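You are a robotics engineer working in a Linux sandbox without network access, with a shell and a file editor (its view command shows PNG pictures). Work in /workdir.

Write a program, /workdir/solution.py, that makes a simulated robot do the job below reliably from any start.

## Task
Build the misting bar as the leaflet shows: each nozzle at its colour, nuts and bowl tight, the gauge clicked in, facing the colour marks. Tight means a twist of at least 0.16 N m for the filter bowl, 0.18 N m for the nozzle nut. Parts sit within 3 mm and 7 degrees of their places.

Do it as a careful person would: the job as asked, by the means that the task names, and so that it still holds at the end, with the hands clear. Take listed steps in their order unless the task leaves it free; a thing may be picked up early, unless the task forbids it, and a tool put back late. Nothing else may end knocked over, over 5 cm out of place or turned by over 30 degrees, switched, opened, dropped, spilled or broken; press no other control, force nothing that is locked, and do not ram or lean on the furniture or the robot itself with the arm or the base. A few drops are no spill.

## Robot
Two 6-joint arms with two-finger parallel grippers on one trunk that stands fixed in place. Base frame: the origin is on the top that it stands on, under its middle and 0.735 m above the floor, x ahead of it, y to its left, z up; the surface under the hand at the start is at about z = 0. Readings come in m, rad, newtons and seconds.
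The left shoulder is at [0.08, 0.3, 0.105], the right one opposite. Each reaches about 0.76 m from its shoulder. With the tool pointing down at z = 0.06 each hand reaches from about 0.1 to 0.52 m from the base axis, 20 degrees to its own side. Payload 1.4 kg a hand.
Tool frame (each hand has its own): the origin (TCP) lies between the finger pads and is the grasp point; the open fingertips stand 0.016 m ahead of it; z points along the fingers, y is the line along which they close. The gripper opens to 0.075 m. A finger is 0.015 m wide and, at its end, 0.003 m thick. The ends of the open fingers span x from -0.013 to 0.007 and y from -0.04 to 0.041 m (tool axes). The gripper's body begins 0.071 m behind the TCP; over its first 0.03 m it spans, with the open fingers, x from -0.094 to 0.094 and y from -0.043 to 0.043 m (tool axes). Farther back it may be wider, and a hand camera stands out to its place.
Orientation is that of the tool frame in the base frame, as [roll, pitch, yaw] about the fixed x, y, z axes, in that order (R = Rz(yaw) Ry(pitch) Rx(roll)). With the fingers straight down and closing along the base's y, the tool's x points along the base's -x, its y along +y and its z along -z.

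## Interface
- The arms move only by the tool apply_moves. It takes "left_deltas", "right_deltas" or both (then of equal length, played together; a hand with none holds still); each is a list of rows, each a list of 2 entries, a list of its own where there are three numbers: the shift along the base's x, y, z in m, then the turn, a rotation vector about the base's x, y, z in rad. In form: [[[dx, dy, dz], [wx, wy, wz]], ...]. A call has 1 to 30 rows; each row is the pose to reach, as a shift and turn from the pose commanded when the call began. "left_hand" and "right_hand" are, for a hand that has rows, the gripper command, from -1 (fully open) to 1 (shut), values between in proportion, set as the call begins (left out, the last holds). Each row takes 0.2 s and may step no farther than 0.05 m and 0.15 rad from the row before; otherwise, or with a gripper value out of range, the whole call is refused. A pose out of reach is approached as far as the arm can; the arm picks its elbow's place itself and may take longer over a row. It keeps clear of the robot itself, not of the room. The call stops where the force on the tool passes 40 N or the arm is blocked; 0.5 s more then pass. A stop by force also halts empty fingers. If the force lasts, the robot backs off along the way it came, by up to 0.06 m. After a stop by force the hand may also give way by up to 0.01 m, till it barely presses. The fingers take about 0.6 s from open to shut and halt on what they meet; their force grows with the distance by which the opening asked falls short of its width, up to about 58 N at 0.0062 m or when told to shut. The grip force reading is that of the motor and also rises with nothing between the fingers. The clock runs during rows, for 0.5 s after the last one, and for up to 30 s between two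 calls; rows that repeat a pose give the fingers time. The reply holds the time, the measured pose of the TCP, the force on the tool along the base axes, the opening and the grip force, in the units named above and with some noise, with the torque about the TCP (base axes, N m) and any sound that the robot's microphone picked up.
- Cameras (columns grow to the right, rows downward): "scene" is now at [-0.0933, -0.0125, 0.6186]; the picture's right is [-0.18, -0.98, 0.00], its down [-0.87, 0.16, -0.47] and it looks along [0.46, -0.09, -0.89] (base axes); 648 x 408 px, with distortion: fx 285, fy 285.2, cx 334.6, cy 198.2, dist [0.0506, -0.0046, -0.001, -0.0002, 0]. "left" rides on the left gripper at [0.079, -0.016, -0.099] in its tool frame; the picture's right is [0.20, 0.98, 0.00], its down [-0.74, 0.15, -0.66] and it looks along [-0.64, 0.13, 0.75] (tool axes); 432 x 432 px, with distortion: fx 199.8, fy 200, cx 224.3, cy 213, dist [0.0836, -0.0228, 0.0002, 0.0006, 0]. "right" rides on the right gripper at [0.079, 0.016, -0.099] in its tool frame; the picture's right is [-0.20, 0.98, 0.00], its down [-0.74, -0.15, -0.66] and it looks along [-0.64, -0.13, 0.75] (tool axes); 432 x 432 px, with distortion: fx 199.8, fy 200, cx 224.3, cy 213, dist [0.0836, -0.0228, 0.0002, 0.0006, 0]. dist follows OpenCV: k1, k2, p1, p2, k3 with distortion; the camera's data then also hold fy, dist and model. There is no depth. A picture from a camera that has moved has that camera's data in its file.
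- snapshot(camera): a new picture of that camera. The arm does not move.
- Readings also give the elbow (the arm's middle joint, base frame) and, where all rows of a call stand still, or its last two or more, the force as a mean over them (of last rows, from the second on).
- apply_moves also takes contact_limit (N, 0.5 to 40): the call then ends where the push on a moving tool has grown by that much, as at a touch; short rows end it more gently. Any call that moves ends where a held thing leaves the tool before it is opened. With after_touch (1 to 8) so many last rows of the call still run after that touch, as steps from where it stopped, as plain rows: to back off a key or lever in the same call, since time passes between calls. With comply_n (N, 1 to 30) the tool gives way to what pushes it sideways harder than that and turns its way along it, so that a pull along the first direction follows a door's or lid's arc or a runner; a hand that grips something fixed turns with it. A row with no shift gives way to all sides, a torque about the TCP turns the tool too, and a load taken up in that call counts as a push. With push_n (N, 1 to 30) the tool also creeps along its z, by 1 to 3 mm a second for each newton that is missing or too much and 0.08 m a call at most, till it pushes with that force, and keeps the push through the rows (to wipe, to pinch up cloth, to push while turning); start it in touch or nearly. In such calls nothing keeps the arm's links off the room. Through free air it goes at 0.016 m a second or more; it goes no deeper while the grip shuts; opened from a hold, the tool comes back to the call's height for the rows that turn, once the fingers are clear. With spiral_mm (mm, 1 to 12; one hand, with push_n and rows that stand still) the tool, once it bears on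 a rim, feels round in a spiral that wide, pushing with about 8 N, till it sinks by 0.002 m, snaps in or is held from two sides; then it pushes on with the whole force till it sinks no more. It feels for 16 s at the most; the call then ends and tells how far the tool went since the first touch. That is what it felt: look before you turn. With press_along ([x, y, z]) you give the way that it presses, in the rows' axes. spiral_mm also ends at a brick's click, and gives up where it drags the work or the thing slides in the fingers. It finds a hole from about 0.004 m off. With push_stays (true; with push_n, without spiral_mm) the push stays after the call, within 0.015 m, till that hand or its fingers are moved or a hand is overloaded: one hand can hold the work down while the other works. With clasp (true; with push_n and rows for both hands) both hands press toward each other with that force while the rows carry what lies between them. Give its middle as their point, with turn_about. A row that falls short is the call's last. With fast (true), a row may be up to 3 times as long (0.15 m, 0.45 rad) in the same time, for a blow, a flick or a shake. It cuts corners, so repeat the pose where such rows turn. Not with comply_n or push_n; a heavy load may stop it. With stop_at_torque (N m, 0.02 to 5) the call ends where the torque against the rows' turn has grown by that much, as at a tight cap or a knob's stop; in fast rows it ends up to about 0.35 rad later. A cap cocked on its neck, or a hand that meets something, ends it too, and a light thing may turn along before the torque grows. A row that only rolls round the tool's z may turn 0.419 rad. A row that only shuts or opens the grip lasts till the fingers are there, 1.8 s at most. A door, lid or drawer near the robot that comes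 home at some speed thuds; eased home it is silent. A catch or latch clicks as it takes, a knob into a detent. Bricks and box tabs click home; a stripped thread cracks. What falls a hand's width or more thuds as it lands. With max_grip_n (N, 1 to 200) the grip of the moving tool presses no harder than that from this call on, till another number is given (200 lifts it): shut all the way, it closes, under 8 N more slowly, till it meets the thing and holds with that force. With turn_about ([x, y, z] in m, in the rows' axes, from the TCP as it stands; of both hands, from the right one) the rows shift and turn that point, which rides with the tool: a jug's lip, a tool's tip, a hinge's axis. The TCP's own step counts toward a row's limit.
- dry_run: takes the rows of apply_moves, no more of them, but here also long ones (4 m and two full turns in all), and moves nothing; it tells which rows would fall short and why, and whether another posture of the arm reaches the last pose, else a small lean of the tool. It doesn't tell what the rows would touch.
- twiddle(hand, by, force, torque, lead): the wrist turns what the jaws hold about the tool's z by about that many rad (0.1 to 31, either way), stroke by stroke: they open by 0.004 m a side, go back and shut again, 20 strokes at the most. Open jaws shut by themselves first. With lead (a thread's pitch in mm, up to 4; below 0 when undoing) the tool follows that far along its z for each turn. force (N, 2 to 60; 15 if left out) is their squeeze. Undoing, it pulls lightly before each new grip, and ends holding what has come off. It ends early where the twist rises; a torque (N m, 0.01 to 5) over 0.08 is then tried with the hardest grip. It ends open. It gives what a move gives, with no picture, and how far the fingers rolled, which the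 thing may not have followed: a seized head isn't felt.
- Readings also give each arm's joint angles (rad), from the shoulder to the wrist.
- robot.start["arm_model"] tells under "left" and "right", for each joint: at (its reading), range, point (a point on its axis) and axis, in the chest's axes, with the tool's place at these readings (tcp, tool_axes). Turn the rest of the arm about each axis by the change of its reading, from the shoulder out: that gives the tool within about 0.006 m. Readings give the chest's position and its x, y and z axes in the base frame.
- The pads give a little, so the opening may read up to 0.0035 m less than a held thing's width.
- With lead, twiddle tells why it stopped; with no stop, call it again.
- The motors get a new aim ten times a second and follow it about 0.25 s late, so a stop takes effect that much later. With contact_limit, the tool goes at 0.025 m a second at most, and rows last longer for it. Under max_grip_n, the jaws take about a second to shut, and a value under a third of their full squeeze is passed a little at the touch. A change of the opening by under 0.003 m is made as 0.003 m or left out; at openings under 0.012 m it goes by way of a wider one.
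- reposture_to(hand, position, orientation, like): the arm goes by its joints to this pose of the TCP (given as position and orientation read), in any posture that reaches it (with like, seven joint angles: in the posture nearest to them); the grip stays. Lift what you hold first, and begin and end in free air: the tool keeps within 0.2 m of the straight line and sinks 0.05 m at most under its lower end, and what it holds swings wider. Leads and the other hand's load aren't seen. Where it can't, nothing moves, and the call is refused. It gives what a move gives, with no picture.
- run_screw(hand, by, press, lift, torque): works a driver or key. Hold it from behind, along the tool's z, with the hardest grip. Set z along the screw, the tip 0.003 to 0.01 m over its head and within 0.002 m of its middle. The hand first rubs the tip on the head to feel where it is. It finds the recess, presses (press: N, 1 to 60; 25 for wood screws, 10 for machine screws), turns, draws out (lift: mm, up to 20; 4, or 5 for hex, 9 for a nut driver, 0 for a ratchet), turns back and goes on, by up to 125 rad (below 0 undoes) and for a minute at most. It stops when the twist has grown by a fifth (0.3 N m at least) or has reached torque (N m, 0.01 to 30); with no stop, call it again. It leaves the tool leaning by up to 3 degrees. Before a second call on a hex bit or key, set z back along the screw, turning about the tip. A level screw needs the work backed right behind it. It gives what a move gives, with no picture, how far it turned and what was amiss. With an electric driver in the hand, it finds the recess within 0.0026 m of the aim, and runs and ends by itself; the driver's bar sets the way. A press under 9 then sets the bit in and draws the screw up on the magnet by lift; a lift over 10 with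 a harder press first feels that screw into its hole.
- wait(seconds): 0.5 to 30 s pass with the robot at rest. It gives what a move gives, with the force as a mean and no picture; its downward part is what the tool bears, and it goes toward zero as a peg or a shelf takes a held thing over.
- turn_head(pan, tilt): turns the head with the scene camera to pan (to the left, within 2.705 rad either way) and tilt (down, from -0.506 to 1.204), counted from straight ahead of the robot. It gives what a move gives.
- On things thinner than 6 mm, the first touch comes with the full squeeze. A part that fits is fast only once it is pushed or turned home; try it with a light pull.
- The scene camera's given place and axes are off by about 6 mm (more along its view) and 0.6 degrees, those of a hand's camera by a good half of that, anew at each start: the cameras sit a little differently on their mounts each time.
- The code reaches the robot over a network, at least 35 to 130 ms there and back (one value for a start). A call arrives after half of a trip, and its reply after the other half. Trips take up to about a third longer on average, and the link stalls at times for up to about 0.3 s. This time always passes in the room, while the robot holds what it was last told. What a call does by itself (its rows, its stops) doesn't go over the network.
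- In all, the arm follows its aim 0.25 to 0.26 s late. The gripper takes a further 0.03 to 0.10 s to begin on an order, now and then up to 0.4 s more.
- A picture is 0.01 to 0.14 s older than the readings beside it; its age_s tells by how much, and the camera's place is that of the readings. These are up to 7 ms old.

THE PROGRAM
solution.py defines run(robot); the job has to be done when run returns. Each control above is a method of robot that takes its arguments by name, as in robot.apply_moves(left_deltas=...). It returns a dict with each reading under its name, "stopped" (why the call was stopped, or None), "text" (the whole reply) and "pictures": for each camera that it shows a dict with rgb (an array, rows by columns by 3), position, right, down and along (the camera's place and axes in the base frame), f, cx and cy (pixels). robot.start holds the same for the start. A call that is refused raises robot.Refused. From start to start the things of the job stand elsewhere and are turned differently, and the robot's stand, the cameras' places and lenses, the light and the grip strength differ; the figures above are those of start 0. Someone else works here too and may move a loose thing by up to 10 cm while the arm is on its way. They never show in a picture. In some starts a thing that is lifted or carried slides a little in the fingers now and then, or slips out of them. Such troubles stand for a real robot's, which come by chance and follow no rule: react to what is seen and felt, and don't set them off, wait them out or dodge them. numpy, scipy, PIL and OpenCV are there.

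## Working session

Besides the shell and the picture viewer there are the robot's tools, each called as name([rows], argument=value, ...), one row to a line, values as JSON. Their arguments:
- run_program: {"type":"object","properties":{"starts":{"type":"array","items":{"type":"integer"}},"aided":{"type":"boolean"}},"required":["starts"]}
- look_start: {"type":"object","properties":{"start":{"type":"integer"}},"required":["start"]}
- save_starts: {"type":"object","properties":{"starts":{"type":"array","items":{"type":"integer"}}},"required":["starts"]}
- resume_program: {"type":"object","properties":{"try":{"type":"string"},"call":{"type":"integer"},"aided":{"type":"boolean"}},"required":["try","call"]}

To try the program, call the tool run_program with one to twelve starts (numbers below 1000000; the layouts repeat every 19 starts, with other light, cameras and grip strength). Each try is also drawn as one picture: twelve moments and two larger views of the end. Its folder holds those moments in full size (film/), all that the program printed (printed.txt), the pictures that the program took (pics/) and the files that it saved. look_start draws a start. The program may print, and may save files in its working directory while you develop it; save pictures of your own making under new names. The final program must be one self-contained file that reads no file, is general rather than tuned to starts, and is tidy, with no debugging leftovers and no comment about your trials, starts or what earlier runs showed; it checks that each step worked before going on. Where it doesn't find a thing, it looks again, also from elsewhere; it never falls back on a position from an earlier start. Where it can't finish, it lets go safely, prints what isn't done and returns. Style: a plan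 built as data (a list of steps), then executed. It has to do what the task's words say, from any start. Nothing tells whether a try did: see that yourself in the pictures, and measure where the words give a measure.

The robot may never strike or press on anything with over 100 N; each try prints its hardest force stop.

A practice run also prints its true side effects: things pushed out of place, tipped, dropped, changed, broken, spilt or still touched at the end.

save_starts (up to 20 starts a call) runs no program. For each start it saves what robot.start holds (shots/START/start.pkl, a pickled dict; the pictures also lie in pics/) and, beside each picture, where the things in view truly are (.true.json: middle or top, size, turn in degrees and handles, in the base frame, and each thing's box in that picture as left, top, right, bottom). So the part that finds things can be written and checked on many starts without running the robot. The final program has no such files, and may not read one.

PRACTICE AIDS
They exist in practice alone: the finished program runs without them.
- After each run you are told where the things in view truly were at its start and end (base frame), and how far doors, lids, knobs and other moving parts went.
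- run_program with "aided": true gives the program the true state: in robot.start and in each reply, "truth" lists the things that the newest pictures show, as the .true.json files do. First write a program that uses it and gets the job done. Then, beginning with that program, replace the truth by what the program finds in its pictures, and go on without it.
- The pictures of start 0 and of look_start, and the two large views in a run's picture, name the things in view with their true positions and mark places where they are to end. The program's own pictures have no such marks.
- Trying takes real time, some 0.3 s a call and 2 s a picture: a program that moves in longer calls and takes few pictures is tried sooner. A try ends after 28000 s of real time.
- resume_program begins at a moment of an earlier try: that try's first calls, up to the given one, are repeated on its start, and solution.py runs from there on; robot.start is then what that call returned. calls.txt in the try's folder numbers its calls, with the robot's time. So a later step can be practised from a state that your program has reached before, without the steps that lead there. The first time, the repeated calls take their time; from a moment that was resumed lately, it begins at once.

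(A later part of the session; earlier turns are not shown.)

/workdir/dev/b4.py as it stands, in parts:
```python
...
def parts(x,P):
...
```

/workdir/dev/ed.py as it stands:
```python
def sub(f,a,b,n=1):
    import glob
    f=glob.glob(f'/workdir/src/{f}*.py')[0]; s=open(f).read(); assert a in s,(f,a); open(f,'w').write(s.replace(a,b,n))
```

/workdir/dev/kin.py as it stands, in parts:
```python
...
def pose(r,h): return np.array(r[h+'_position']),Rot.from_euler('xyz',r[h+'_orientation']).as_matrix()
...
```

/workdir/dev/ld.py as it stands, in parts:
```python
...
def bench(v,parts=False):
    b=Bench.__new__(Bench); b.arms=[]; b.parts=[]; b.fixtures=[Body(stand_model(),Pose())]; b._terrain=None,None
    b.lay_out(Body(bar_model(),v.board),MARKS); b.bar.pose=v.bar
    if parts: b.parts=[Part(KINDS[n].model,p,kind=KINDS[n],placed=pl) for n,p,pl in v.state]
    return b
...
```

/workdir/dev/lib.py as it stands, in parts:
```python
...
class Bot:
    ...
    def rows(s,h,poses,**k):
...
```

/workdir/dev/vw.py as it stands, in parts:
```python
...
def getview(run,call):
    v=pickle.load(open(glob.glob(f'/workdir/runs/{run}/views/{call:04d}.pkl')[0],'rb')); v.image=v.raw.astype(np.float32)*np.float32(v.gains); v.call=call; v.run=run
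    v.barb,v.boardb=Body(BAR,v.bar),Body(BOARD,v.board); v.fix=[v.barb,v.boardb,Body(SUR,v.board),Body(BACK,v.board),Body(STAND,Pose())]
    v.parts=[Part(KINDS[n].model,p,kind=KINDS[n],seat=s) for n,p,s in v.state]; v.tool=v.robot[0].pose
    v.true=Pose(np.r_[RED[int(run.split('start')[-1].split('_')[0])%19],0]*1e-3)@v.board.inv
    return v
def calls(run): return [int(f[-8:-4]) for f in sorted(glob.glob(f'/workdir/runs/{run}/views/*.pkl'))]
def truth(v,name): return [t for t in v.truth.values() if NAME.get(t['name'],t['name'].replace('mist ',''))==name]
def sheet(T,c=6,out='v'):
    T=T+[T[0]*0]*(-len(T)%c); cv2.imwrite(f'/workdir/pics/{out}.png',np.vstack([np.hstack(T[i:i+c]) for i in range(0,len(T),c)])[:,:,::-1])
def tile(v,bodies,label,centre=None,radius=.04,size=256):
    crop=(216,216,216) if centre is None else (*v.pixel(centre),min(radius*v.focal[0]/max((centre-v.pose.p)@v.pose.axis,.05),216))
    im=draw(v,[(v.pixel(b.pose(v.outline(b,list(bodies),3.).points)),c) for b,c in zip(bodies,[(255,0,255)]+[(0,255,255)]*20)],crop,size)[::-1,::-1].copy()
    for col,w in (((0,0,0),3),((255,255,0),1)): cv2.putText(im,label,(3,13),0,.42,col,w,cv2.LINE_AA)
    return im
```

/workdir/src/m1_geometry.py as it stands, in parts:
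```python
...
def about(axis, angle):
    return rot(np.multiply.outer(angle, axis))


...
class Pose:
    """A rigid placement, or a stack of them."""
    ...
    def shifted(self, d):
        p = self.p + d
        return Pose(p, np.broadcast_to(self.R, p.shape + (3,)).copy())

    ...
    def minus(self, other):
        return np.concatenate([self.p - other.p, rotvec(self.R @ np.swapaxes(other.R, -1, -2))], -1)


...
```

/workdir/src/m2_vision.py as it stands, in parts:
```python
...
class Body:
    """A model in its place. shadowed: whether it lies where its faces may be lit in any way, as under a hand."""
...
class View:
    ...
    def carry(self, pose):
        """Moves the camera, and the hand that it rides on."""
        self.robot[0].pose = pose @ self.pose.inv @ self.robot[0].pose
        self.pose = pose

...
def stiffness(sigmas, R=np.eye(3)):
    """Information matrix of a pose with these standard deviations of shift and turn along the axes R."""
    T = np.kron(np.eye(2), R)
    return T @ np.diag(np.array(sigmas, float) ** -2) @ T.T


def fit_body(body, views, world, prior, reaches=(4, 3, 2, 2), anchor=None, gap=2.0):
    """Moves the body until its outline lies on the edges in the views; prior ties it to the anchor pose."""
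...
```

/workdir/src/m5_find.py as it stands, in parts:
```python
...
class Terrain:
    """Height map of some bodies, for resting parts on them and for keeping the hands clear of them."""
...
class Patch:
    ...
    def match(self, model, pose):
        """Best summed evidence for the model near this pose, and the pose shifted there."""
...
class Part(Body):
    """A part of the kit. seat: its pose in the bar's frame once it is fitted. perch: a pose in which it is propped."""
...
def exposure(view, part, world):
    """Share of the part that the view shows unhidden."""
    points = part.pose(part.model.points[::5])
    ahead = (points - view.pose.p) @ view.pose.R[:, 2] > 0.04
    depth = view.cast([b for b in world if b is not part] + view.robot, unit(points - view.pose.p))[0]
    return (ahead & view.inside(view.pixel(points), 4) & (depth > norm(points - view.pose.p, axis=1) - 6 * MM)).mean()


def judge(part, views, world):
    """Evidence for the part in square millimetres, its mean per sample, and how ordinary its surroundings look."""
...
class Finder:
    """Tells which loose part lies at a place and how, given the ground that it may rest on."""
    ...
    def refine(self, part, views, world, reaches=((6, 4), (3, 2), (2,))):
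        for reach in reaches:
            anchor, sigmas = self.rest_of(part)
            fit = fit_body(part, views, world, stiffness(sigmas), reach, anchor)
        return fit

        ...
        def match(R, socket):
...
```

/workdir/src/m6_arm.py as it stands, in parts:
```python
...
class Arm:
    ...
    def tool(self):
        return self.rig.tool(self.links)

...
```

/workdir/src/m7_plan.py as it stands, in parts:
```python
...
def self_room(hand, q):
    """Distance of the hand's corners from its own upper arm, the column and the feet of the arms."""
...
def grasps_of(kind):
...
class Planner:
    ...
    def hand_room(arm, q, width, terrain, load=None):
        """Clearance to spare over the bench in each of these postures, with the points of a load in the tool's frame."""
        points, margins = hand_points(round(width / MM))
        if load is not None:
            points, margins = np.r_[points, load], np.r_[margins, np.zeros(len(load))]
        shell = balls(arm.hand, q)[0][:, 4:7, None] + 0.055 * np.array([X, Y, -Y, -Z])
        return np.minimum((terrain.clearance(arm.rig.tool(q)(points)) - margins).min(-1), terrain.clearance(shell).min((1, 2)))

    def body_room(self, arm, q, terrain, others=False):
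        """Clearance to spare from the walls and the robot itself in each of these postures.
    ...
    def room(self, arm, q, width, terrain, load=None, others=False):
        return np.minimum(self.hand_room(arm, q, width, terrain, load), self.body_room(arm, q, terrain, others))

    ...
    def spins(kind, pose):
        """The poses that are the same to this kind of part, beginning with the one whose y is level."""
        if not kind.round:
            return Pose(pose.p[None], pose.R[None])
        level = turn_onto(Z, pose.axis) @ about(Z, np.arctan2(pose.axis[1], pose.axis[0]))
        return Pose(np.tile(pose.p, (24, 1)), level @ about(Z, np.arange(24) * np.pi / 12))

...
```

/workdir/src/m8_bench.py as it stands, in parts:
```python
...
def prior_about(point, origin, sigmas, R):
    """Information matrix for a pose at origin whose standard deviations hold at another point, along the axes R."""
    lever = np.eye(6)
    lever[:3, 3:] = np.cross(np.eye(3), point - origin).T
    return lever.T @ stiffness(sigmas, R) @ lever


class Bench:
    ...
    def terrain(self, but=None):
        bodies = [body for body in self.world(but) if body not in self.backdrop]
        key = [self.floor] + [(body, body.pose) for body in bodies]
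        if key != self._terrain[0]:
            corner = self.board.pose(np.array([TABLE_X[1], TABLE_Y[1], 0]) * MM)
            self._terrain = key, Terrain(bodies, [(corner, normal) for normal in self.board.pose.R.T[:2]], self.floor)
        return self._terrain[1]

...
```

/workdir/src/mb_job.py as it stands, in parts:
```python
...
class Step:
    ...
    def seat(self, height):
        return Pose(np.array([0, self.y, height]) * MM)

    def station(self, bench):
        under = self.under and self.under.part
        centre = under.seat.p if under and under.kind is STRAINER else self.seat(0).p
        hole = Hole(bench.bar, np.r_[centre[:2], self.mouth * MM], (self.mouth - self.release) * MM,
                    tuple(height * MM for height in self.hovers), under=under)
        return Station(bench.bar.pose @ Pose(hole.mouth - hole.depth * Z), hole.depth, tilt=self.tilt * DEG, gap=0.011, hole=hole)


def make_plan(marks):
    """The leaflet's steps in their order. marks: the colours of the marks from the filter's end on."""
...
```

```bash
cd /workdir && cat > /tmp/e2.py <<'EOF'
import sys; sys.path.insert(0,'/workdir/dev')
from ed import sub
sub('m3','[(0, 150, 84, 84, "unknown")]','[(0, 75, 84, 84, "unknown")]')
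sub('m7','''    def body_room(self, arm, q, terrain, others=False):''','''    def body_room(self, arm, q, terrain, others=False, leeway=0.0):''')
sub('m7','''self_room(arm.hand, q) - 0.008, apart - 0.04]''','''self_room(arm.hand, q) - 0.008 * (1 - leeway), apart - 0.04 + 0.008 * leeway]''')
sub('m7','''        if self.body_room(arm, ends[1:], terrain, True)[0] < -0.006:''','''        if self.body_room(arm, ends[1:], terrain, True, 1.0)[0] < -0.006:''')
sub('m7','''            spare = 0.002 * leeway + np.min([self.hand_room(arm, q[k], each + station.gap, terrain)]
                                            + [self.body_room(arm, at[k], terrain) for at in (q, lifted, raised)], 0)''','''            spare = np.min([self.hand_room(arm, q[k], each + station.gap, terrain) + 0.003 * leeway]
                           + [self.body_room(arm, at[k], terrain, False, leeway) for at in (q, lifted, raised)], 0)''')
sub('m7','''    def spins(kind, pose):''','''    def spins(kind, pose, count=24):''')
sub('m7','''np.tile(pose.p, (24, 1)), level @ about(Z, np.arange(24) * np.pi / 12))''','''np.tile(pose.p, (count, 1)), level @ about(Z, np.arange(count) * 2 * np.pi / count))''')
sub('m7','''grasps_of(kind), self.spins(kind, station.pose)''','''grasps_of(kind), self.spins(kind, station.pose, 72 if leeway else 24)''')
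sub('m7','''((0, 0), (1, 0), (1, 25), (1, -25), (1, 45), (1, -45))''','''((0, 0), (0.5, 0), (1, 0), (1, 25), (1, -25), (1, 45), (1, -45))''')
sub('m7','''for leeway in (0.0, 1.0):''','''for leeway in (0.0, 0.5, 1.0):''')
sub('ma','''        if self.planner.room(arm, way, opening, bench.terrain(part)).min() < -0.004:''','''        if min(self.planner.hand_room(arm, way, opening, bench.terrain(part)).min(),
               self.planner.body_room(arm, way, bench.terrain(part), leeway=1.0).min()) < -0.005:''')
sub('m6','''                self.aim, self.aim_known = self.q, False
                return reply["stopped"] or "out of reach"
''','''                self.aim, self.aim_known = self.q, False
                if reply["stopped"] or abs(self.q - rows[-1]).max() > 0.1:
                    return reply["stopped"] or "out of reach"
''')
EOF
python3 /tmp/e2.py; sed -i 's/\*1e3-8\]/*1e3]/' dev/p3.py; python3 dev/p3.py 3,8,14 | grep -A6 -E "red nozzle|147" | cut -c1-120; python3 dev/p1.py 3,8,14,17 0 | sed 's/str:/s/g; s/nut:/n/g' | cut -c1-230
```

```text
3 red nozzle [ 152.  -315.    16.4] board [-174.  -357.    16.4] tip 99
   left tilt 120 [ 17.  -6. -47. -48. -47.  30.  31.  39.] [1.33 1.07 0.69 0.75 1.46 0.87]
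   left tilt 120 [ 10.  -7. -49. -49. -45.  33.  33.  41.] [1.33 1.1  0.64 0.78 1.46 0.87]
   left tilt 125 [ 38. -13. -49. -51. -49.  27.  32.  40.] [1.35 0.99 0.86 0.6  1.54 0.89]
   right tilt 100 [38. -1.  5.  7.  7. 13. 15. 15.] [-0.03 -0.35  2.51  1.1   1.79  0.61]
   right tilt 95 [37. -1. 11. 13. 13. 19. 21. 21.] [-0.09 -0.26  2.48  1.11  1.75  0.57]
   right tilt 105 [39. -2. -1.  1.  1.  7.  9.  9.] [ 0.03 -0.43  2.55  1.09  1.84  0.66]
--
8 strainer [147.  277.   10.5] board [-229.   285.    10.5] tip 0
   left tilt -20 [33.  5.  8.  8.  8. 16. 16. 16.] [-0.16 -0.14  2.45  1.15  1.45  0.34]
   left tilt -20 [34.  3.  8.  8.  8. 16. 16. 16.] [-0.16 -0.14  2.46  1.14  1.45  0.34]
   left tilt -15 [35.  9.  3.  3.  3. 11. 11. 11.] [-0.13 -0.25  2.49  1.13  1.47  0.38]
   right tilt -45 [ -2. -32. -18. -28. -35.  25.  25.  25.] [1.16 0.96 1.11 0.69 0.85 2.08]
   right tilt 60 [ 36. -34. -32. -36. -36.  22.  22.  22.] [ 1.21  0.89  1.13  0.47  0.66 -0.83]
   right tilt -45 [ -3. -33. -19. -28. -36.  24.  24.  24.] [1.17 0.96 1.11 0.69 0.85 2.09]
14 strainer [147.  293.   10.5] board [-229.   301.    10.5] tip 0
   left tilt -10 [36.  1. -4.  1.  1.  4.  9.  9.] [-0.2  -0.34  2.51  1.12  1.52  0.32]
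   left tilt -5 [37. 10. -4. -2. -2.  4.  6.  6.] [-0.17 -0.44  2.54  1.11  1.54  0.36]
   left tilt -10 [37. -1. -5.  0.  0.  3.  8.  8.] [-0.2  -0.33  2.52  1.11  1.52  0.32]
   right tilt -40 [ -2. -21. -33. -37. -40.  24.  24.  24.] [1.19 1.05 0.88 0.87 0.94 2.08]
   right tilt -40 [ -3. -22. -34. -38. -40.  23.  23.  23.] [1.19 1.05 0.87 0.86 0.94 2.09]
   right tilt -40 [ -3. -24. -34. -39. -41.  22.  22.  22.] [1.2  1.06 0.87 0.86 0.94 2.09]
3 scr:L10 bow:L65[2.9]>s>L10/L205t0 sL10 sL15 sL20 sL25 red:R100[6.5]>l>L-60>h>L15 yel:R15 gre:? blu:R95[7.5]>l>L-60>h>L25 nR15/L205t0 nR10/L205t5 nR10/R205t5 nR10/R205t5 gau:L-50[3.8]>h>L10 14s
8 scr:L15 bow:L-50[2.7]>s>L15/L205t5 sL15 sL25 sL5[4.0]>h>R25 sL-20[3.7]>h>R25 red:R15 yel:R15 gre:R15 blu:R15 nR15/R175t10 nR10/R205t5 nR10/R205t5 nR10/R205t5 gau:L-60[4.8]>h>L15 6s
14 scr:L15 bow:L-60[3.3]>s>L15/L205t5 sL15 sL20 sL30 sL-20[4.2]>h>R25 red:R15 yel:R15 gre:? blu:R100[6.5]>l>R65>h>R30 nR15/R175t10 nR15/R205t5 nR15/R205t5 nR10/R205t5 gau:L95[6.5]>l>L50>h>R30 8s
17 scr:R-50[3.0] bow:L70[3.0]>s>L20/L135t15 sR15 sR30 sR35 sL-10[3.1]>h>R15 red:? yel:R10 gre:R10 blu:R10 nR10/R205t0 nR10/R205t5 nR10/R205t5 nR10/R205t5 gau:L-45[2.9]>h>R20 5s
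```

```bash
cd /workdir && cat > dev/r1.py <<'EOF'
# offline: recheck statistics
import sys,re; sys.path.insert(0,'/workdir/dev'); from vw import *
def cases(pat,tag):
    for f in sorted(sum([glob.glob(f'/workdir/runs/{p}_start*/log.txt') for p in pat.split(',')],[])):
        run=f.split('/')[-2]
        for l in open(f):
            m=re.match(r'\[(\d+) .*?\] '+tag+r' (-?[\d.]+) (?:\[[^\]]*\] )?([a-z ]+?) \[([^\]]*)\](.*)',l)
            if m and os.path.exists(f'/workdir/runs/{run}/views/{int(m[1]):04d}.pkl'): yield run,int(m[1]),float(m[2]),m[3],np.array(m[4].split(),float)*MM,m[5]
def setup(v):
    seated=[p for p in v.parts if p.seat]; return Finder(Terrain([v.boardb,v.barb]+seated),v.boardb)
def err(v,part):
    T=truth(v,part.kind.name); m=v.true(part.middle)
    return min((norm(np.array(t['centre'])-m) for t in T),default=np.nan)*1e3
if __name__=='__main__':
    T=[]
    for run,call,sure,name,pos,rest in cases(sys.argv[1],'recheck'):
        v=getview(run,call); P=[p for p in v.parts if p.kind.name==name]
        if not P: continue
        part=min(P,key=lambda p:norm(p.middle-pos)); F=setup(v); world=v.fix+[p for p in v.parts if p is not part]; p0=part.pose; e0=err(v,part); out=[]
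        for sh in (False,True):
            part.pose=p0; part.shadowed=sh; fit=F.refine(part,[v],world); out+=[fit.quality,fit.count,err(v,part)]
        area,mean,ordi=judge(part,[v],world)
        if sure<1.25 or out[3]<.6:
            print(run,call,name,'sure',sure,'e0 %.1f'%e0,'plain %.2f %d %.1f | shad %.2f %d %.1f'%tuple(out),'mean %.2f ord %.2f exp %.2f'%(mean,ordi,exposure(v,part,world)))
            T.append(tile(v,[part],f'{run[1:]} {call} {sure}',part.middle,.035,200))
    sheet(T[:24],8)
EOF
python3 dev/r1.py 012,013
```

```text
012_start1 64 gauge sure 1.08 e0 1.6 plain 0.55 137 2.4 | shad 0.55 137 2.3 mean 0.70 ord 1.00 exp 0.96
012_start2 62 strainer sure -2.86 e0 72.0 plain 0.00 100 72.0 | shad 0.01 103 71.2 mean -1.00 ord 1.00 exp 1.00
012_start2 106 strainer sure 1.12 e0 4.6 plain 0.58 112 1.6 | shad 0.78 113 1.7 mean 0.92 ord 1.00 exp 1.00
012_start2 124 strainer sure 1.12 e0 1.8 plain 0.63 83 1.0 | shad 0.99 83 1.2 mean 0.99 ord 1.00 exp 1.00
012_start2 181 strainer sure 0.79 e0 1.5 plain 0.64 83 2.8 | shad 0.99 84 2.8 mean 0.28 ord 0.99 exp 1.00
012_start2 190 strainer sure 0.71 e0 1.3 plain 0.52 97 1.9 | shad 0.76 106 2.0 mean 0.27 ord 1.00 exp 1.00
012_start2 208 strainer sure 1.11 e0 1.9 plain 0.58 85 0.5 | shad 0.94 86 0.5 mean 0.99 ord 1.00 exp 1.00
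012_start7 133 bowl sure 0.87 e0 2.0 plain 0.63 253 1.6 | shad 0.67 256 1.7 mean 0.76 ord 1.00 exp 1.00
013_start1 96 strainer sure 1.58 e0 3.3 plain 0.12 102 2.4 | shad 0.28 102 4.3 mean -0.39 ord 0.95 exp 1.00
013_start1 144 strainer sure 0.0 e0 56.0 plain 0.09 111 63.3 | shad 0.34 85 65.9 mean -0.80 ord 1.00 exp 1.00
013_start1 165 strainer sure 1.19 e0 6.8 plain 0.12 112 6.5 | shad 0.20 111 5.7 mean 0.17 ord 0.90 exp 1.00
013_start1 181 strainer sure 1.13 e0 3.0 plain 0.60 93 1.6 | shad 0.90 94 1.5 mean 0.90 ord 1.00 exp 1.00
013_start1 211 gauge sure 1.04 e0 1.7 plain 0.51 136 2.4 | shad 0.52 136 2.3 mean 0.62 ord 1.00 exp 0.96
013_start11 98 strainer sure 1.62 e0 7.8 plain 0.39 110 4.7 | shad 0.44 109 4.6 mean 0.39 ord 0.98 exp 1.00
013_start11 162 gauge sure 0.54 e0 0.9 plain 0.27 186 1.9 | shad 0.41 187 3.8 mean 0.49 ord 1.00 exp 1.00
013_start11 168 gauge sure 0.74 e0 2.5 plain 0.35 169 1.5 | shad 0.40 176 2.2 mean 0.49 ord 1.00 exp 1.00
013_start11 195 gauge sure 1.18 e0 2.8 plain 0.61 175 3.1 | shad 0.68 175 3.1 mean 0.69 ord 1.00 exp 1.00
013_start11 222 gauge sure 1.09 e0 2.1 plain 0.57 175 2.5 | shad 0.68 177 2.4 mean 0.67 ord 1.00 exp 1.00
013_start17 66 screen sure 1.75 e0 0.9 plain 0.46 154 7.8 | shad 0.32 227 1.2 mean 0.52 ord 1.00 exp 1.00
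013_start2 120 strainer sure -2.86 e0 65.1 plain 0.00 115 65.2 | shad 0.01 115 65.8 mean -1.00 ord 1.00 exp 1.00
013_start2 164 strainer sure 0.0 e0 1.7 plain 0.35 97 17.4 | shad 0.28 100 17.4 mean 0.10 ord 1.00 exp 1.00
013_start2 166 strainer sure 1.06 e0 1.2 plain 0.56 115 0.9 | shad 0.81 116 0.9 mean 0.93 ord 1.00 exp 1.00
013_start2 407 strainer sure 1.14 e0 1.2 plain 0.63 80 1.4 | shad 0.99 81 1.2 mean 0.92 ord 1.00 exp 1.00
013_start3 187 strainer sure 1.13 e0 1.3 plain 0.61 85 2.7 | shad 0.89 91 2.6 mean 0.93 ord 1.00 exp 1.00
013_start3 216 strainer sure 0.15 e0 3.4 plain 0.71 118 3.6 | shad 0.77 121 3.5 mean 0.95 ord 0.66 exp 1.00
013_start3 240 strainer sure 1.1 e0 4.5 plain 0.59 81 0.9 | shad 0.97 82 1.0 mean 0.81 ord 1.00 exp 1.00
013_start3 243 strainer sure 1.04 e0 0.5 plain 0.53 115 3.1 | shad 0.81 115 3.1 mean 0.90 ord 1.00 exp 1.00
013_start3 260 strainer sure 1.13 e0 1.0 plain 0.60 88 1.3 | shad 0.89 92 1.0 mean 0.87 ord 1.00 exp 1.00
013_start3 442 strainer sure 1.11 e0 1.5 plain 0.60 82 0.6 | shad 1.00 81 0.6 mean 0.86 ord 1.00 exp 1.00
013_start3 451 strainer sure 1.01 e0 0.5 plain 0.53 112 1.3 | shad 0.79 114 1.2 mean 0.92 ord 1.00 exp 1.00
013_start3 468 strainer sure 1.05 e0 1.6 plain 0.60 87 2.0 | shad 0.95 87 1.9 mean 0.89 ord 1.00 exp 1.00
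013_start4 62 screen sure 1.02 e0 1.6 plain 0.41 64 0.5 | shad 0.60 141 0.8 mean 0.67 ord 1.00 exp 1.00
013_start4 95 bowl sure 1.05 e0 42.7 plain 0.01 274 42.4 | shad 0.01 288 42.5 mean -0.91 ord 0.82 exp 1.00
013_start4 97 bowl sure 0.92 e0 2.1 plain 0.48 242 1.7 | shad 0.55 262 1.7 mean 0.94 ord 0.97 exp 1.00
013_start4 115 bowl sure 0.65 e0 14.2 plain 0.17 279 8.1 | shad 0.14 276 14.5 mean 0.49 ord 0.92 exp 1.00
013_start4 140 bowl sure 0.78 e0 2.3 plain 0.27 276 2.7 | shad 0.35 289 2.7 mean 0.53 ord 0.96 exp 1.00
013_start7 115 bowl sure 1.22 e0 2.4 plain 0.65 278 1.7 | shad 0.67 281 1.5 mean 0.76 ord 1.00 exp 1.00
013_start9 173 strainer sure 1.28 e0 0.5 plain 0.23 106 0.7 | shad 0.26 107 0.7 mean 0.39 ord 1.00 exp 1.00
013_start9 227 gauge sure 1.1 e0 2.4 plain 0.57 237 3.3 | shad 0.56 240 3.4 mean 0.84 ord 1.00 exp 0.85
```

View /workdir/pics/v.png

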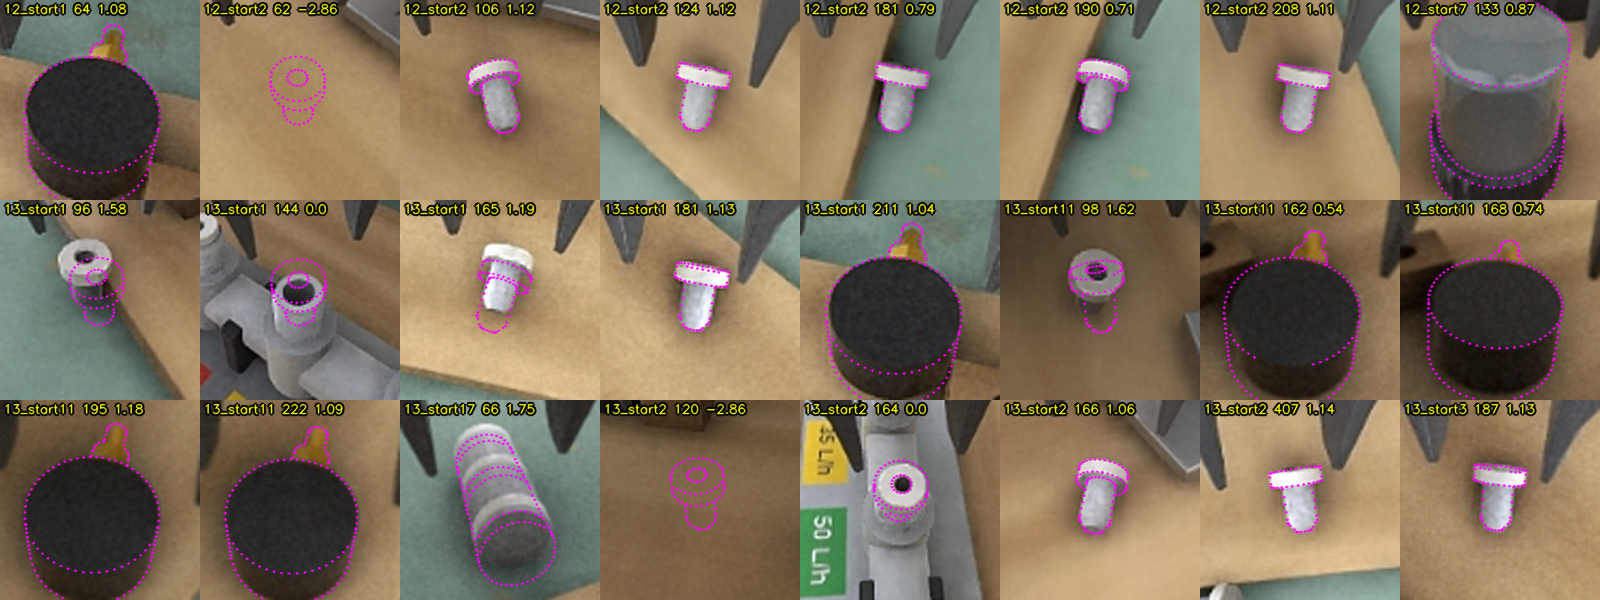

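```bash
cd /workdir && cat > dev/r2.py <<'EOF'
# offline: inspect statistics, positives and negatives
import sys,re; sys.path.insert(0,'/workdir/dev'); from r1 import *
PLAN=make_plan(MARKS)
def sight(v):
    seen=Body(BAR,v.bar); world=[b for b in v.fix+v.parts if b is not v.barb]
    prior=prior_about(v.tool.p,v.bar.p,(0.002,0.002,0.001,0.003,0.003,0.005),np.eye(3)); fit=fit_body(seen,[v],world,prior,(6,4,3,2),gap=3.); return seen,fit
def insp(kind,seat,views,world,sh,bar):
    fits=[]
    for rise in (0,.004,.009):
        part=Part(kind.model,bar@seat.shifted(rise*Z),kind=kind,shadowed=sh); f=fit_body(part,views,world,stiffness((0.0015,0.0015,0.004,0.06,0.06,0.2)),(5,3,2,2),gap=1.5)
        fits.append((f.quality-10*rise,part,f.count))
    return max(fits,key=lambda f:f[0])
if __name__=='__main__':
  T=[]
  for run,call,q,name,pos,rest in cases(sys.argv[1],'inspect'):
    C=calls(run); V=[getview(run,c) for c in (C[C.index(call)-1],call)]; v=V[1]; sq=[]
    for w in V: s,f=sight(w); w.carry(w.bar@s.pose.inv@w.pose); sq.append(f.quality)
    P=[p for p in v.parts if p.kind.name==name]; part=min(P,key=lambda p:norm(p.middle-pos)); world=v.fix+[p for p in v.parts if p is not part]; seat=v.bar.inv@part.pose; txt=''
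    for sh in (False,True):
        Q,p,n=insp(part.kind,seat,V,world,sh,v.bar); o=(v.bar.inv@p.pose).minus(seat); txt+=f'| {Q:.2f} n{n} {mm(o[:3])} {norm(o[3:5])/DEG:.0f}d e{err(v,p):.1f} '
    neg=[]
    if part.kind is STRAINER or 'nozzle' in name or part.kind is NUT:
        for y in PORT_Y:
            s2=Pose([0,y*MM,seat.p[2]])
            if abs(y*MM-seat.p[1])<.07 and all(norm((p.middle-(v.bar@s2).p)[:2])>.02 for p in v.parts): neg.append([round(insp(part.kind,s2,V,world+[part],sh,v.bar)[0],2) for sh in (False,True)])
    print(run[1:],call,name[:8],'sight',np.round(sq,2),txt,'mean %.2f'%judge(p,V,world)[1],'neg',np.array(neg).tolist())
    if Q<.55 or norm(o[3:5])>4*DEG: T+=[tile(w,[p],f'{run[1:]} {call} {Q:.2f}',p.middle,.035,200) for w in V]
  sheet(T[:24],8)
EOF
python3 dev/r2.py 012,013 | cut -c1-190
```

```text
12_start0 106 gauge sight [0.81 0.48] | 0.84 n367 [-0.3  0.   1.8] 1d e1.0 | 0.82 n401 [-0.5 -0.   1.7] 1d e0.9  mean 0.36 neg []
12_start0 156 strainer sight [0.76 0.68] | 0.91 n232 [ 0.1  0.8 -0.2] 0d e1.7 | 0.93 n232 [ 0.   0.8 -0.2] 0d e1.6  mean 0.47 neg [[0.12, 0.28]]
12_start0 180 blue noz sight [0.83 0.7 ] | 0.67 n296 [-0.7  0.4  0.8] 0d e1.4 | 0.75 n295 [-0.7  0.4  0.7] 0d e1.4  mean 0.93 neg [[0.02, 0.18]]
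12_start0 217 nut sight [0.83 0.75] | 0.78 n196 [0.1 0.2 0.2] 1d e1.2 | 0.78 n198 [0.1 0.2 0.2] 0d e1.2  mean 0.61 neg [[0.03, 0.03]]
12_start0 410 nut sight [0.67 0.74] | 0.70 n227 [-0.1 -0.2  3.2] 2d e4.7 | 0.70 n235 [-0.  -0.2  3.2] 2d e4.7  mean 0.51 neg [[0.02, 0.02]]
12_start2 103 strainer sight [0.74 0.66] | 0.67 n242 [-0.5  0.4  0.1] 2d e1.2 | 0.89 n247 [-1.1  0.5  0.5] 3d e0.7  mean 0.56 neg [[0.21, 0.42]]
12_start2 150 strainer sight [0.66 0.65] | 0.67 n239 [-0.4 -0.1  0.5] 1d e1.6 | 0.83 n223 [-0.3 -0.3  0.4] 2d e1.7  mean 0.54 neg [[0.59, 0.65]]
12_start2 179 strainer sight [0.74 0.66] | 0.91 n184 [ 0.3 -0.4 -0.5] 0d e2.1 | 0.92 n191 [ 0.3 -0.5 -0.5] 0d e2.1  mean 0.50 neg [[0.2, 0.36]]
12_start2 237 strainer sight [0.59 0.63] | 0.90 n64 [-0.  -0.2 -0.2] 1d e1.5 | 0.84 n136 [-0.4  0.6  0.7] 1d e0.8  mean 0.53 neg []
12_start6 122 strainer sight [0.7  0.56] | 0.83 n192 [-0.3  0.1 -0.1] 1d e1.9 | 0.88 n210 [-0.3 -0.2  0.1] 1d e1.8  mean 0.59 neg [[0.2, 0.37]]
12_start6 150 red nozz sight [0.78 0.73] | 0.66 n354 [-0.9  0.3  0.6] 0d e1.3 | 0.78 n359 [-0.9  0.3  0.6] 0d e1.3  mean 0.98 neg [[0.03, 0.19]]
12_start6 181 nut sight [0.78 0.75] | 0.76 n262 [-0.3  0.   0.3] 2d e1.1 | 0.77 n266 [-0.3  0.1  0.3] 2d e1.1  mean 0.52 neg [[0.01, 0.0]]
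12_start6 269 nut sight [0.84 0.79] | 0.78 n205 [-0.3  0.4  1.2] 1d e1.7 | 0.76 n213 [-0.3  0.3  1.1] 0d e1.7  mean 0.47 neg [[0.07, 0.07]]
12_start7 131 screen sight [0.74 0.74] | 0.74 n231 [ 0.6 -1.2 -0. ] 2d e2.0 | 0.84 n351 [ 1.2 -0.1 -0.5] 1d e2.7  mean 0.91 neg []
12_start7 169 bowl sight [0.79 0.82] | 0.54 n459 [ 0.6 -0.1  1.4] 0d e2.7 | 0.55 n529 [-0.5  0.1  3.1] 1d e0.6  mean 0.43 neg []
12_start7 270 bowl sight [0.74 0.65] | 0.48 n560 [ 0.1 -0.2  4.2] 2d e2.3 | 0.46 n630 [-0.4 -0.2  4.6] 1d e1.9  mean 0.30 neg []
13_start0 85 gauge sight [0.78 0.51] | 0.79 n391 [-0.1 -0.1  0.7] 0d e0.9 | 0.76 n446 [-0.5  0.   0.4] 1d e0.8  mean 0.33 neg []
13_start1 93 strainer sight [0.74 0.67] | 0.72 n196 [-0.7  0.2 -0. ] 1d e1.7 | 0.81 n205 [-0.7  0.3  0. ] 1d e1.7  mean 0.19 neg [[0.49, 0.43]]
13_start1 209 strainer sight [0.64 0.63] | 0.59 n225 [-0.4  0.5  0.3] 2d e1.9 | 0.80 n224 [-0.2  0.6  0.2] 1d e2.0  mean 0.14 neg [[0.32, 0.44]]
13_start1 289 gauge sight [0.69 0.72] | 0.77 n386 [ 0.   0.  -1.3] 1d e1.8 | 0.65 n457 [-0.1  0.4 -1.3] 1d e1.8  mean 0.38 neg []
13_start11 96 strainer sight [0.75 0.68] | 0.89 n204 [ 0.1 -0.7 -0. ] 0d e1.5 | 0.89 n209 [ 0.1 -0.7 -0. ] 0d e1.5  mean 0.20 neg [[0.33, 0.36]]
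13_start11 159 strainer sight [0.74 0.76] | 0.92 n197 [0.3 0.3 0.1] 0d e1.7 | 0.95 n198 [0.4 0.4 0.2] 0d e1.7  mean 0.22 neg [[0.41, 0.42]]
13_start17 160 screen sight [0.66 0.59] | 0.69 n323 [ 0.9 -0.7 -0. ] 1d e1.3 | 0.85 n445 [ 0.9 -0.8 -0.3] 1d e1.5  mean 0.85 neg []
13_start17 203 strainer sight [0.68 0.68] | 0.89 n221 [ 0.3 -0.3  0.2] 0d e1.6 | 0.91 n222 [ 0.3 -0.3  0.2] 0d e1.6  mean 0.34 neg [[0.16, 0.28]]
13_start17 236 strainer sight [0.74 0.7 ] | 0.92 n205 [ 0.5 -0.4  0.2] 1d e1.7 | 0.94 n200 [ 0.6 -0.5  0.1] 1d e1.8  mean 0.39 neg [[0.12, 0.29]]
13_start17 267 strainer sight [0.71 0.52] | 0.78 n252 [ 0.2 -0.5  0.3] 1d e1.4 | 0.85 n242 [ 0.3 -0.6  0.2] 1d e1.5  mean 0.44 neg [[0.16, 0.3]]
13_start2 118 strainer sight [0.75 0.6 ] | 0.87 n192 [ 0.2 -0.  -0.1] 1d e1.8 | 0.91 n207 [ 0.2 -0.  -0.1] 1d e1.7  mean 0.26 neg [[0.26, 0.3]]
13_start2 456 strainer sight [0.57 0.51] | 0.79 n168 [0.5 0.6 0.7] 1d e0.6 | 0.89 n200 [0.7 0.1 0.3] 1d e0.8  mean 0.32 neg [[0.84, 0.75], [0.11, 0.3]]
13_start3 123 strainer sight [0.78 0.72] | 0.27 n196 [-0.5 -0.5 -2. ] 0d e111.7 | 0.28 n190 [ 0.2 -0.2 -1.5] 1d e111.2  mean -0.50 neg [[0.37, 0.37]]
13_start3 166 strainer sight [0.72 0.73] | 0.19 n146 [ 0.   0.2 -0.7] 0d e87.7 | 0.48 n167 [-0.1  0.2 -0.2] 1d e88.0  mean -0.51 neg [[0.43, 0.49]]
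13_start3 214 strainer sight [0.68 0.5 ] | 0.54 n200 [-0.7  0.4  0.3] 1d e1.6 | 0.85 n223 [-0.1  0.1  0.3] 1d e1.9  mean 0.30 neg [[0.17, 0.3]]
13_start3 503 strainer sight [0.58 0.62] | 0.63 n245 [-0.1  0.1  0.6] 3d e2.2 | 0.86 n244 [-0.1 -0.2  0.6] 3d e2.2  mean 0.33 neg [[0.24, 0.29]]
13_start4 93 screen sight [0.76 0.47] | 0.55 n347 [ 1.1 -0.7  0.3] 2d e1.6 | 0.61 n480 [ 1.  -1.  -0.2] 2d e1.6  mean 0.94 neg []
13_start4 171 bowl sight [0.76 0.7 ] | 0.46 n467 [ 0.5 -0.   0.2] 0d e2.4 | 0.51 n545 [ 0.6 -0.1  0.1] 0d e2.5  mean 0.36 neg []
13_start4 434 bowl sight [0.77 0.7 ] | 0.29 n424 [-0.8 -0.3 -1.5] 0d e4.6 | 0.31 n441 [-1.1 -0.4 -0.2] 2d e5.9  mean 0.32 neg []
13_start7 113 screen sight [0.73 0.71] | 0.73 n227 [ 0.8 -0.9  0.1] 2d e2.2 | 0.84 n338 [ 1.4 -0.1 -0.6] 1d e2.9  mean 0.93 neg []
13_start7 146 bowl sight [0.78 0.81] | 0.55 n615 [ 0.3 -0.2  0.6] 1d e2.1 | 0.51 n730 [ 0.4 -0.3  0.4] 1d e2.2  mean 0.15 neg []
13_start7 288 bowl sight [0.77 0.75] | 0.36 n445 [-0.9  0.  -1.7] 1d e4.4 | 0.41 n487 [-0.9  0.1 -0.2] 0d e5.8  mean 0.44 neg []
13_start9 171 strainer sight [0.71 0.53] | 0.74 n231 [ 0.4  0.4 -0. ] 1d e1.8 | 0.83 n236 [ 0.4  0.4 -0. ] 0d e1.8  mean 0.27 neg [[0.25, 0.4]]
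13_start9 203 strainer sight [0.68 0.69] | 0.62 n229 [-0.4 -0.5  0.2] 0d e1.8 | 0.73 n237 [-0.4 -0.5  0.2] 0d e1.8  mean 0.20 neg [[0.45, 0.23]]
13_start9 259 gauge sight [0.65 0.55] | 0.66 n512 [-1.   0.3 -0.6] 1d e0.7 | 0.65 n587 [-0.8  0.3 -0.8] 1d e0.9  mean 0.60 neg []
```

```bash
cd /workdir && cat > dev/r3.py <<'EOF'
import sys,re; sys.path.insert(0,'/workdir/dev'); from r2 import *
R=[];rng=np.random.default_rng(0)
for f in sorted(glob.glob('/workdir/runs/013_start*/log.txt')):
    run=f.split('/')[-2]; C=set(calls(run))
    for l in open(f):
        m=re.match(r'\[(\d+) .*?\]    sight ([\d.]+) (\d+)',l)
        if m and int(m[1]) in C and (rng.random()<.12 or float(m[2])<.5):
            v=getview(run,int(m[1]))
            if abs((v.bar.inv(v.tool.p))[0])>.05: continue
            if v.held: v.parts.append(Part(KINDS[v.held[0]].model,v.tool@v.held[1],kind=KINDS[v.held[0]]))
            b=v.bar; row=[]
            for d in ((0,0),(4,0),(0,4),(10,0),(0,10),(0,25),(0,56)):
                v.bar=b.shifted(np.r_[d,0]*MM); s,fit=sight(v); row+=[fit.quality,norm(s.pose(b.inv(v.tool.p))-v.tool.p)*1e3]
            R.append(row)
            if row[0]<.5: print(run,m[1],fit.count,np.round(row,2))
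R=np.array(R); print(len(R)); print(np.percentile(R,[0,5,50,95,100],axis=0).round(2))
EOF
python3 dev/r3.py
```

```text
39
[[ 0.55  0.42  0.14  0.45  0.19  0.45  0.04  7.93  0.06  4.11  0.04 23.53  0.   54.43]
 [ 0.58  0.49  0.15  0.57  0.37  0.49  0.04  8.85  0.09  5.01  0.05 23.64  0.08 54.6 ]
 [ 0.75  1.07  0.7   1.12  0.7   1.09  0.11  9.9   0.21  9.56  0.11 24.8   0.28 55.82]
 [ 0.8   2.36  0.8   4.32  0.8   4.84  0.22 11.33  0.38 10.45  0.19 25.82  0.39 56.8 ]
 [ 0.81  2.58  0.81  4.83  0.81  5.19  0.22 11.63  0.4  11.    0.23 26.42  0.42 57.21]]
```

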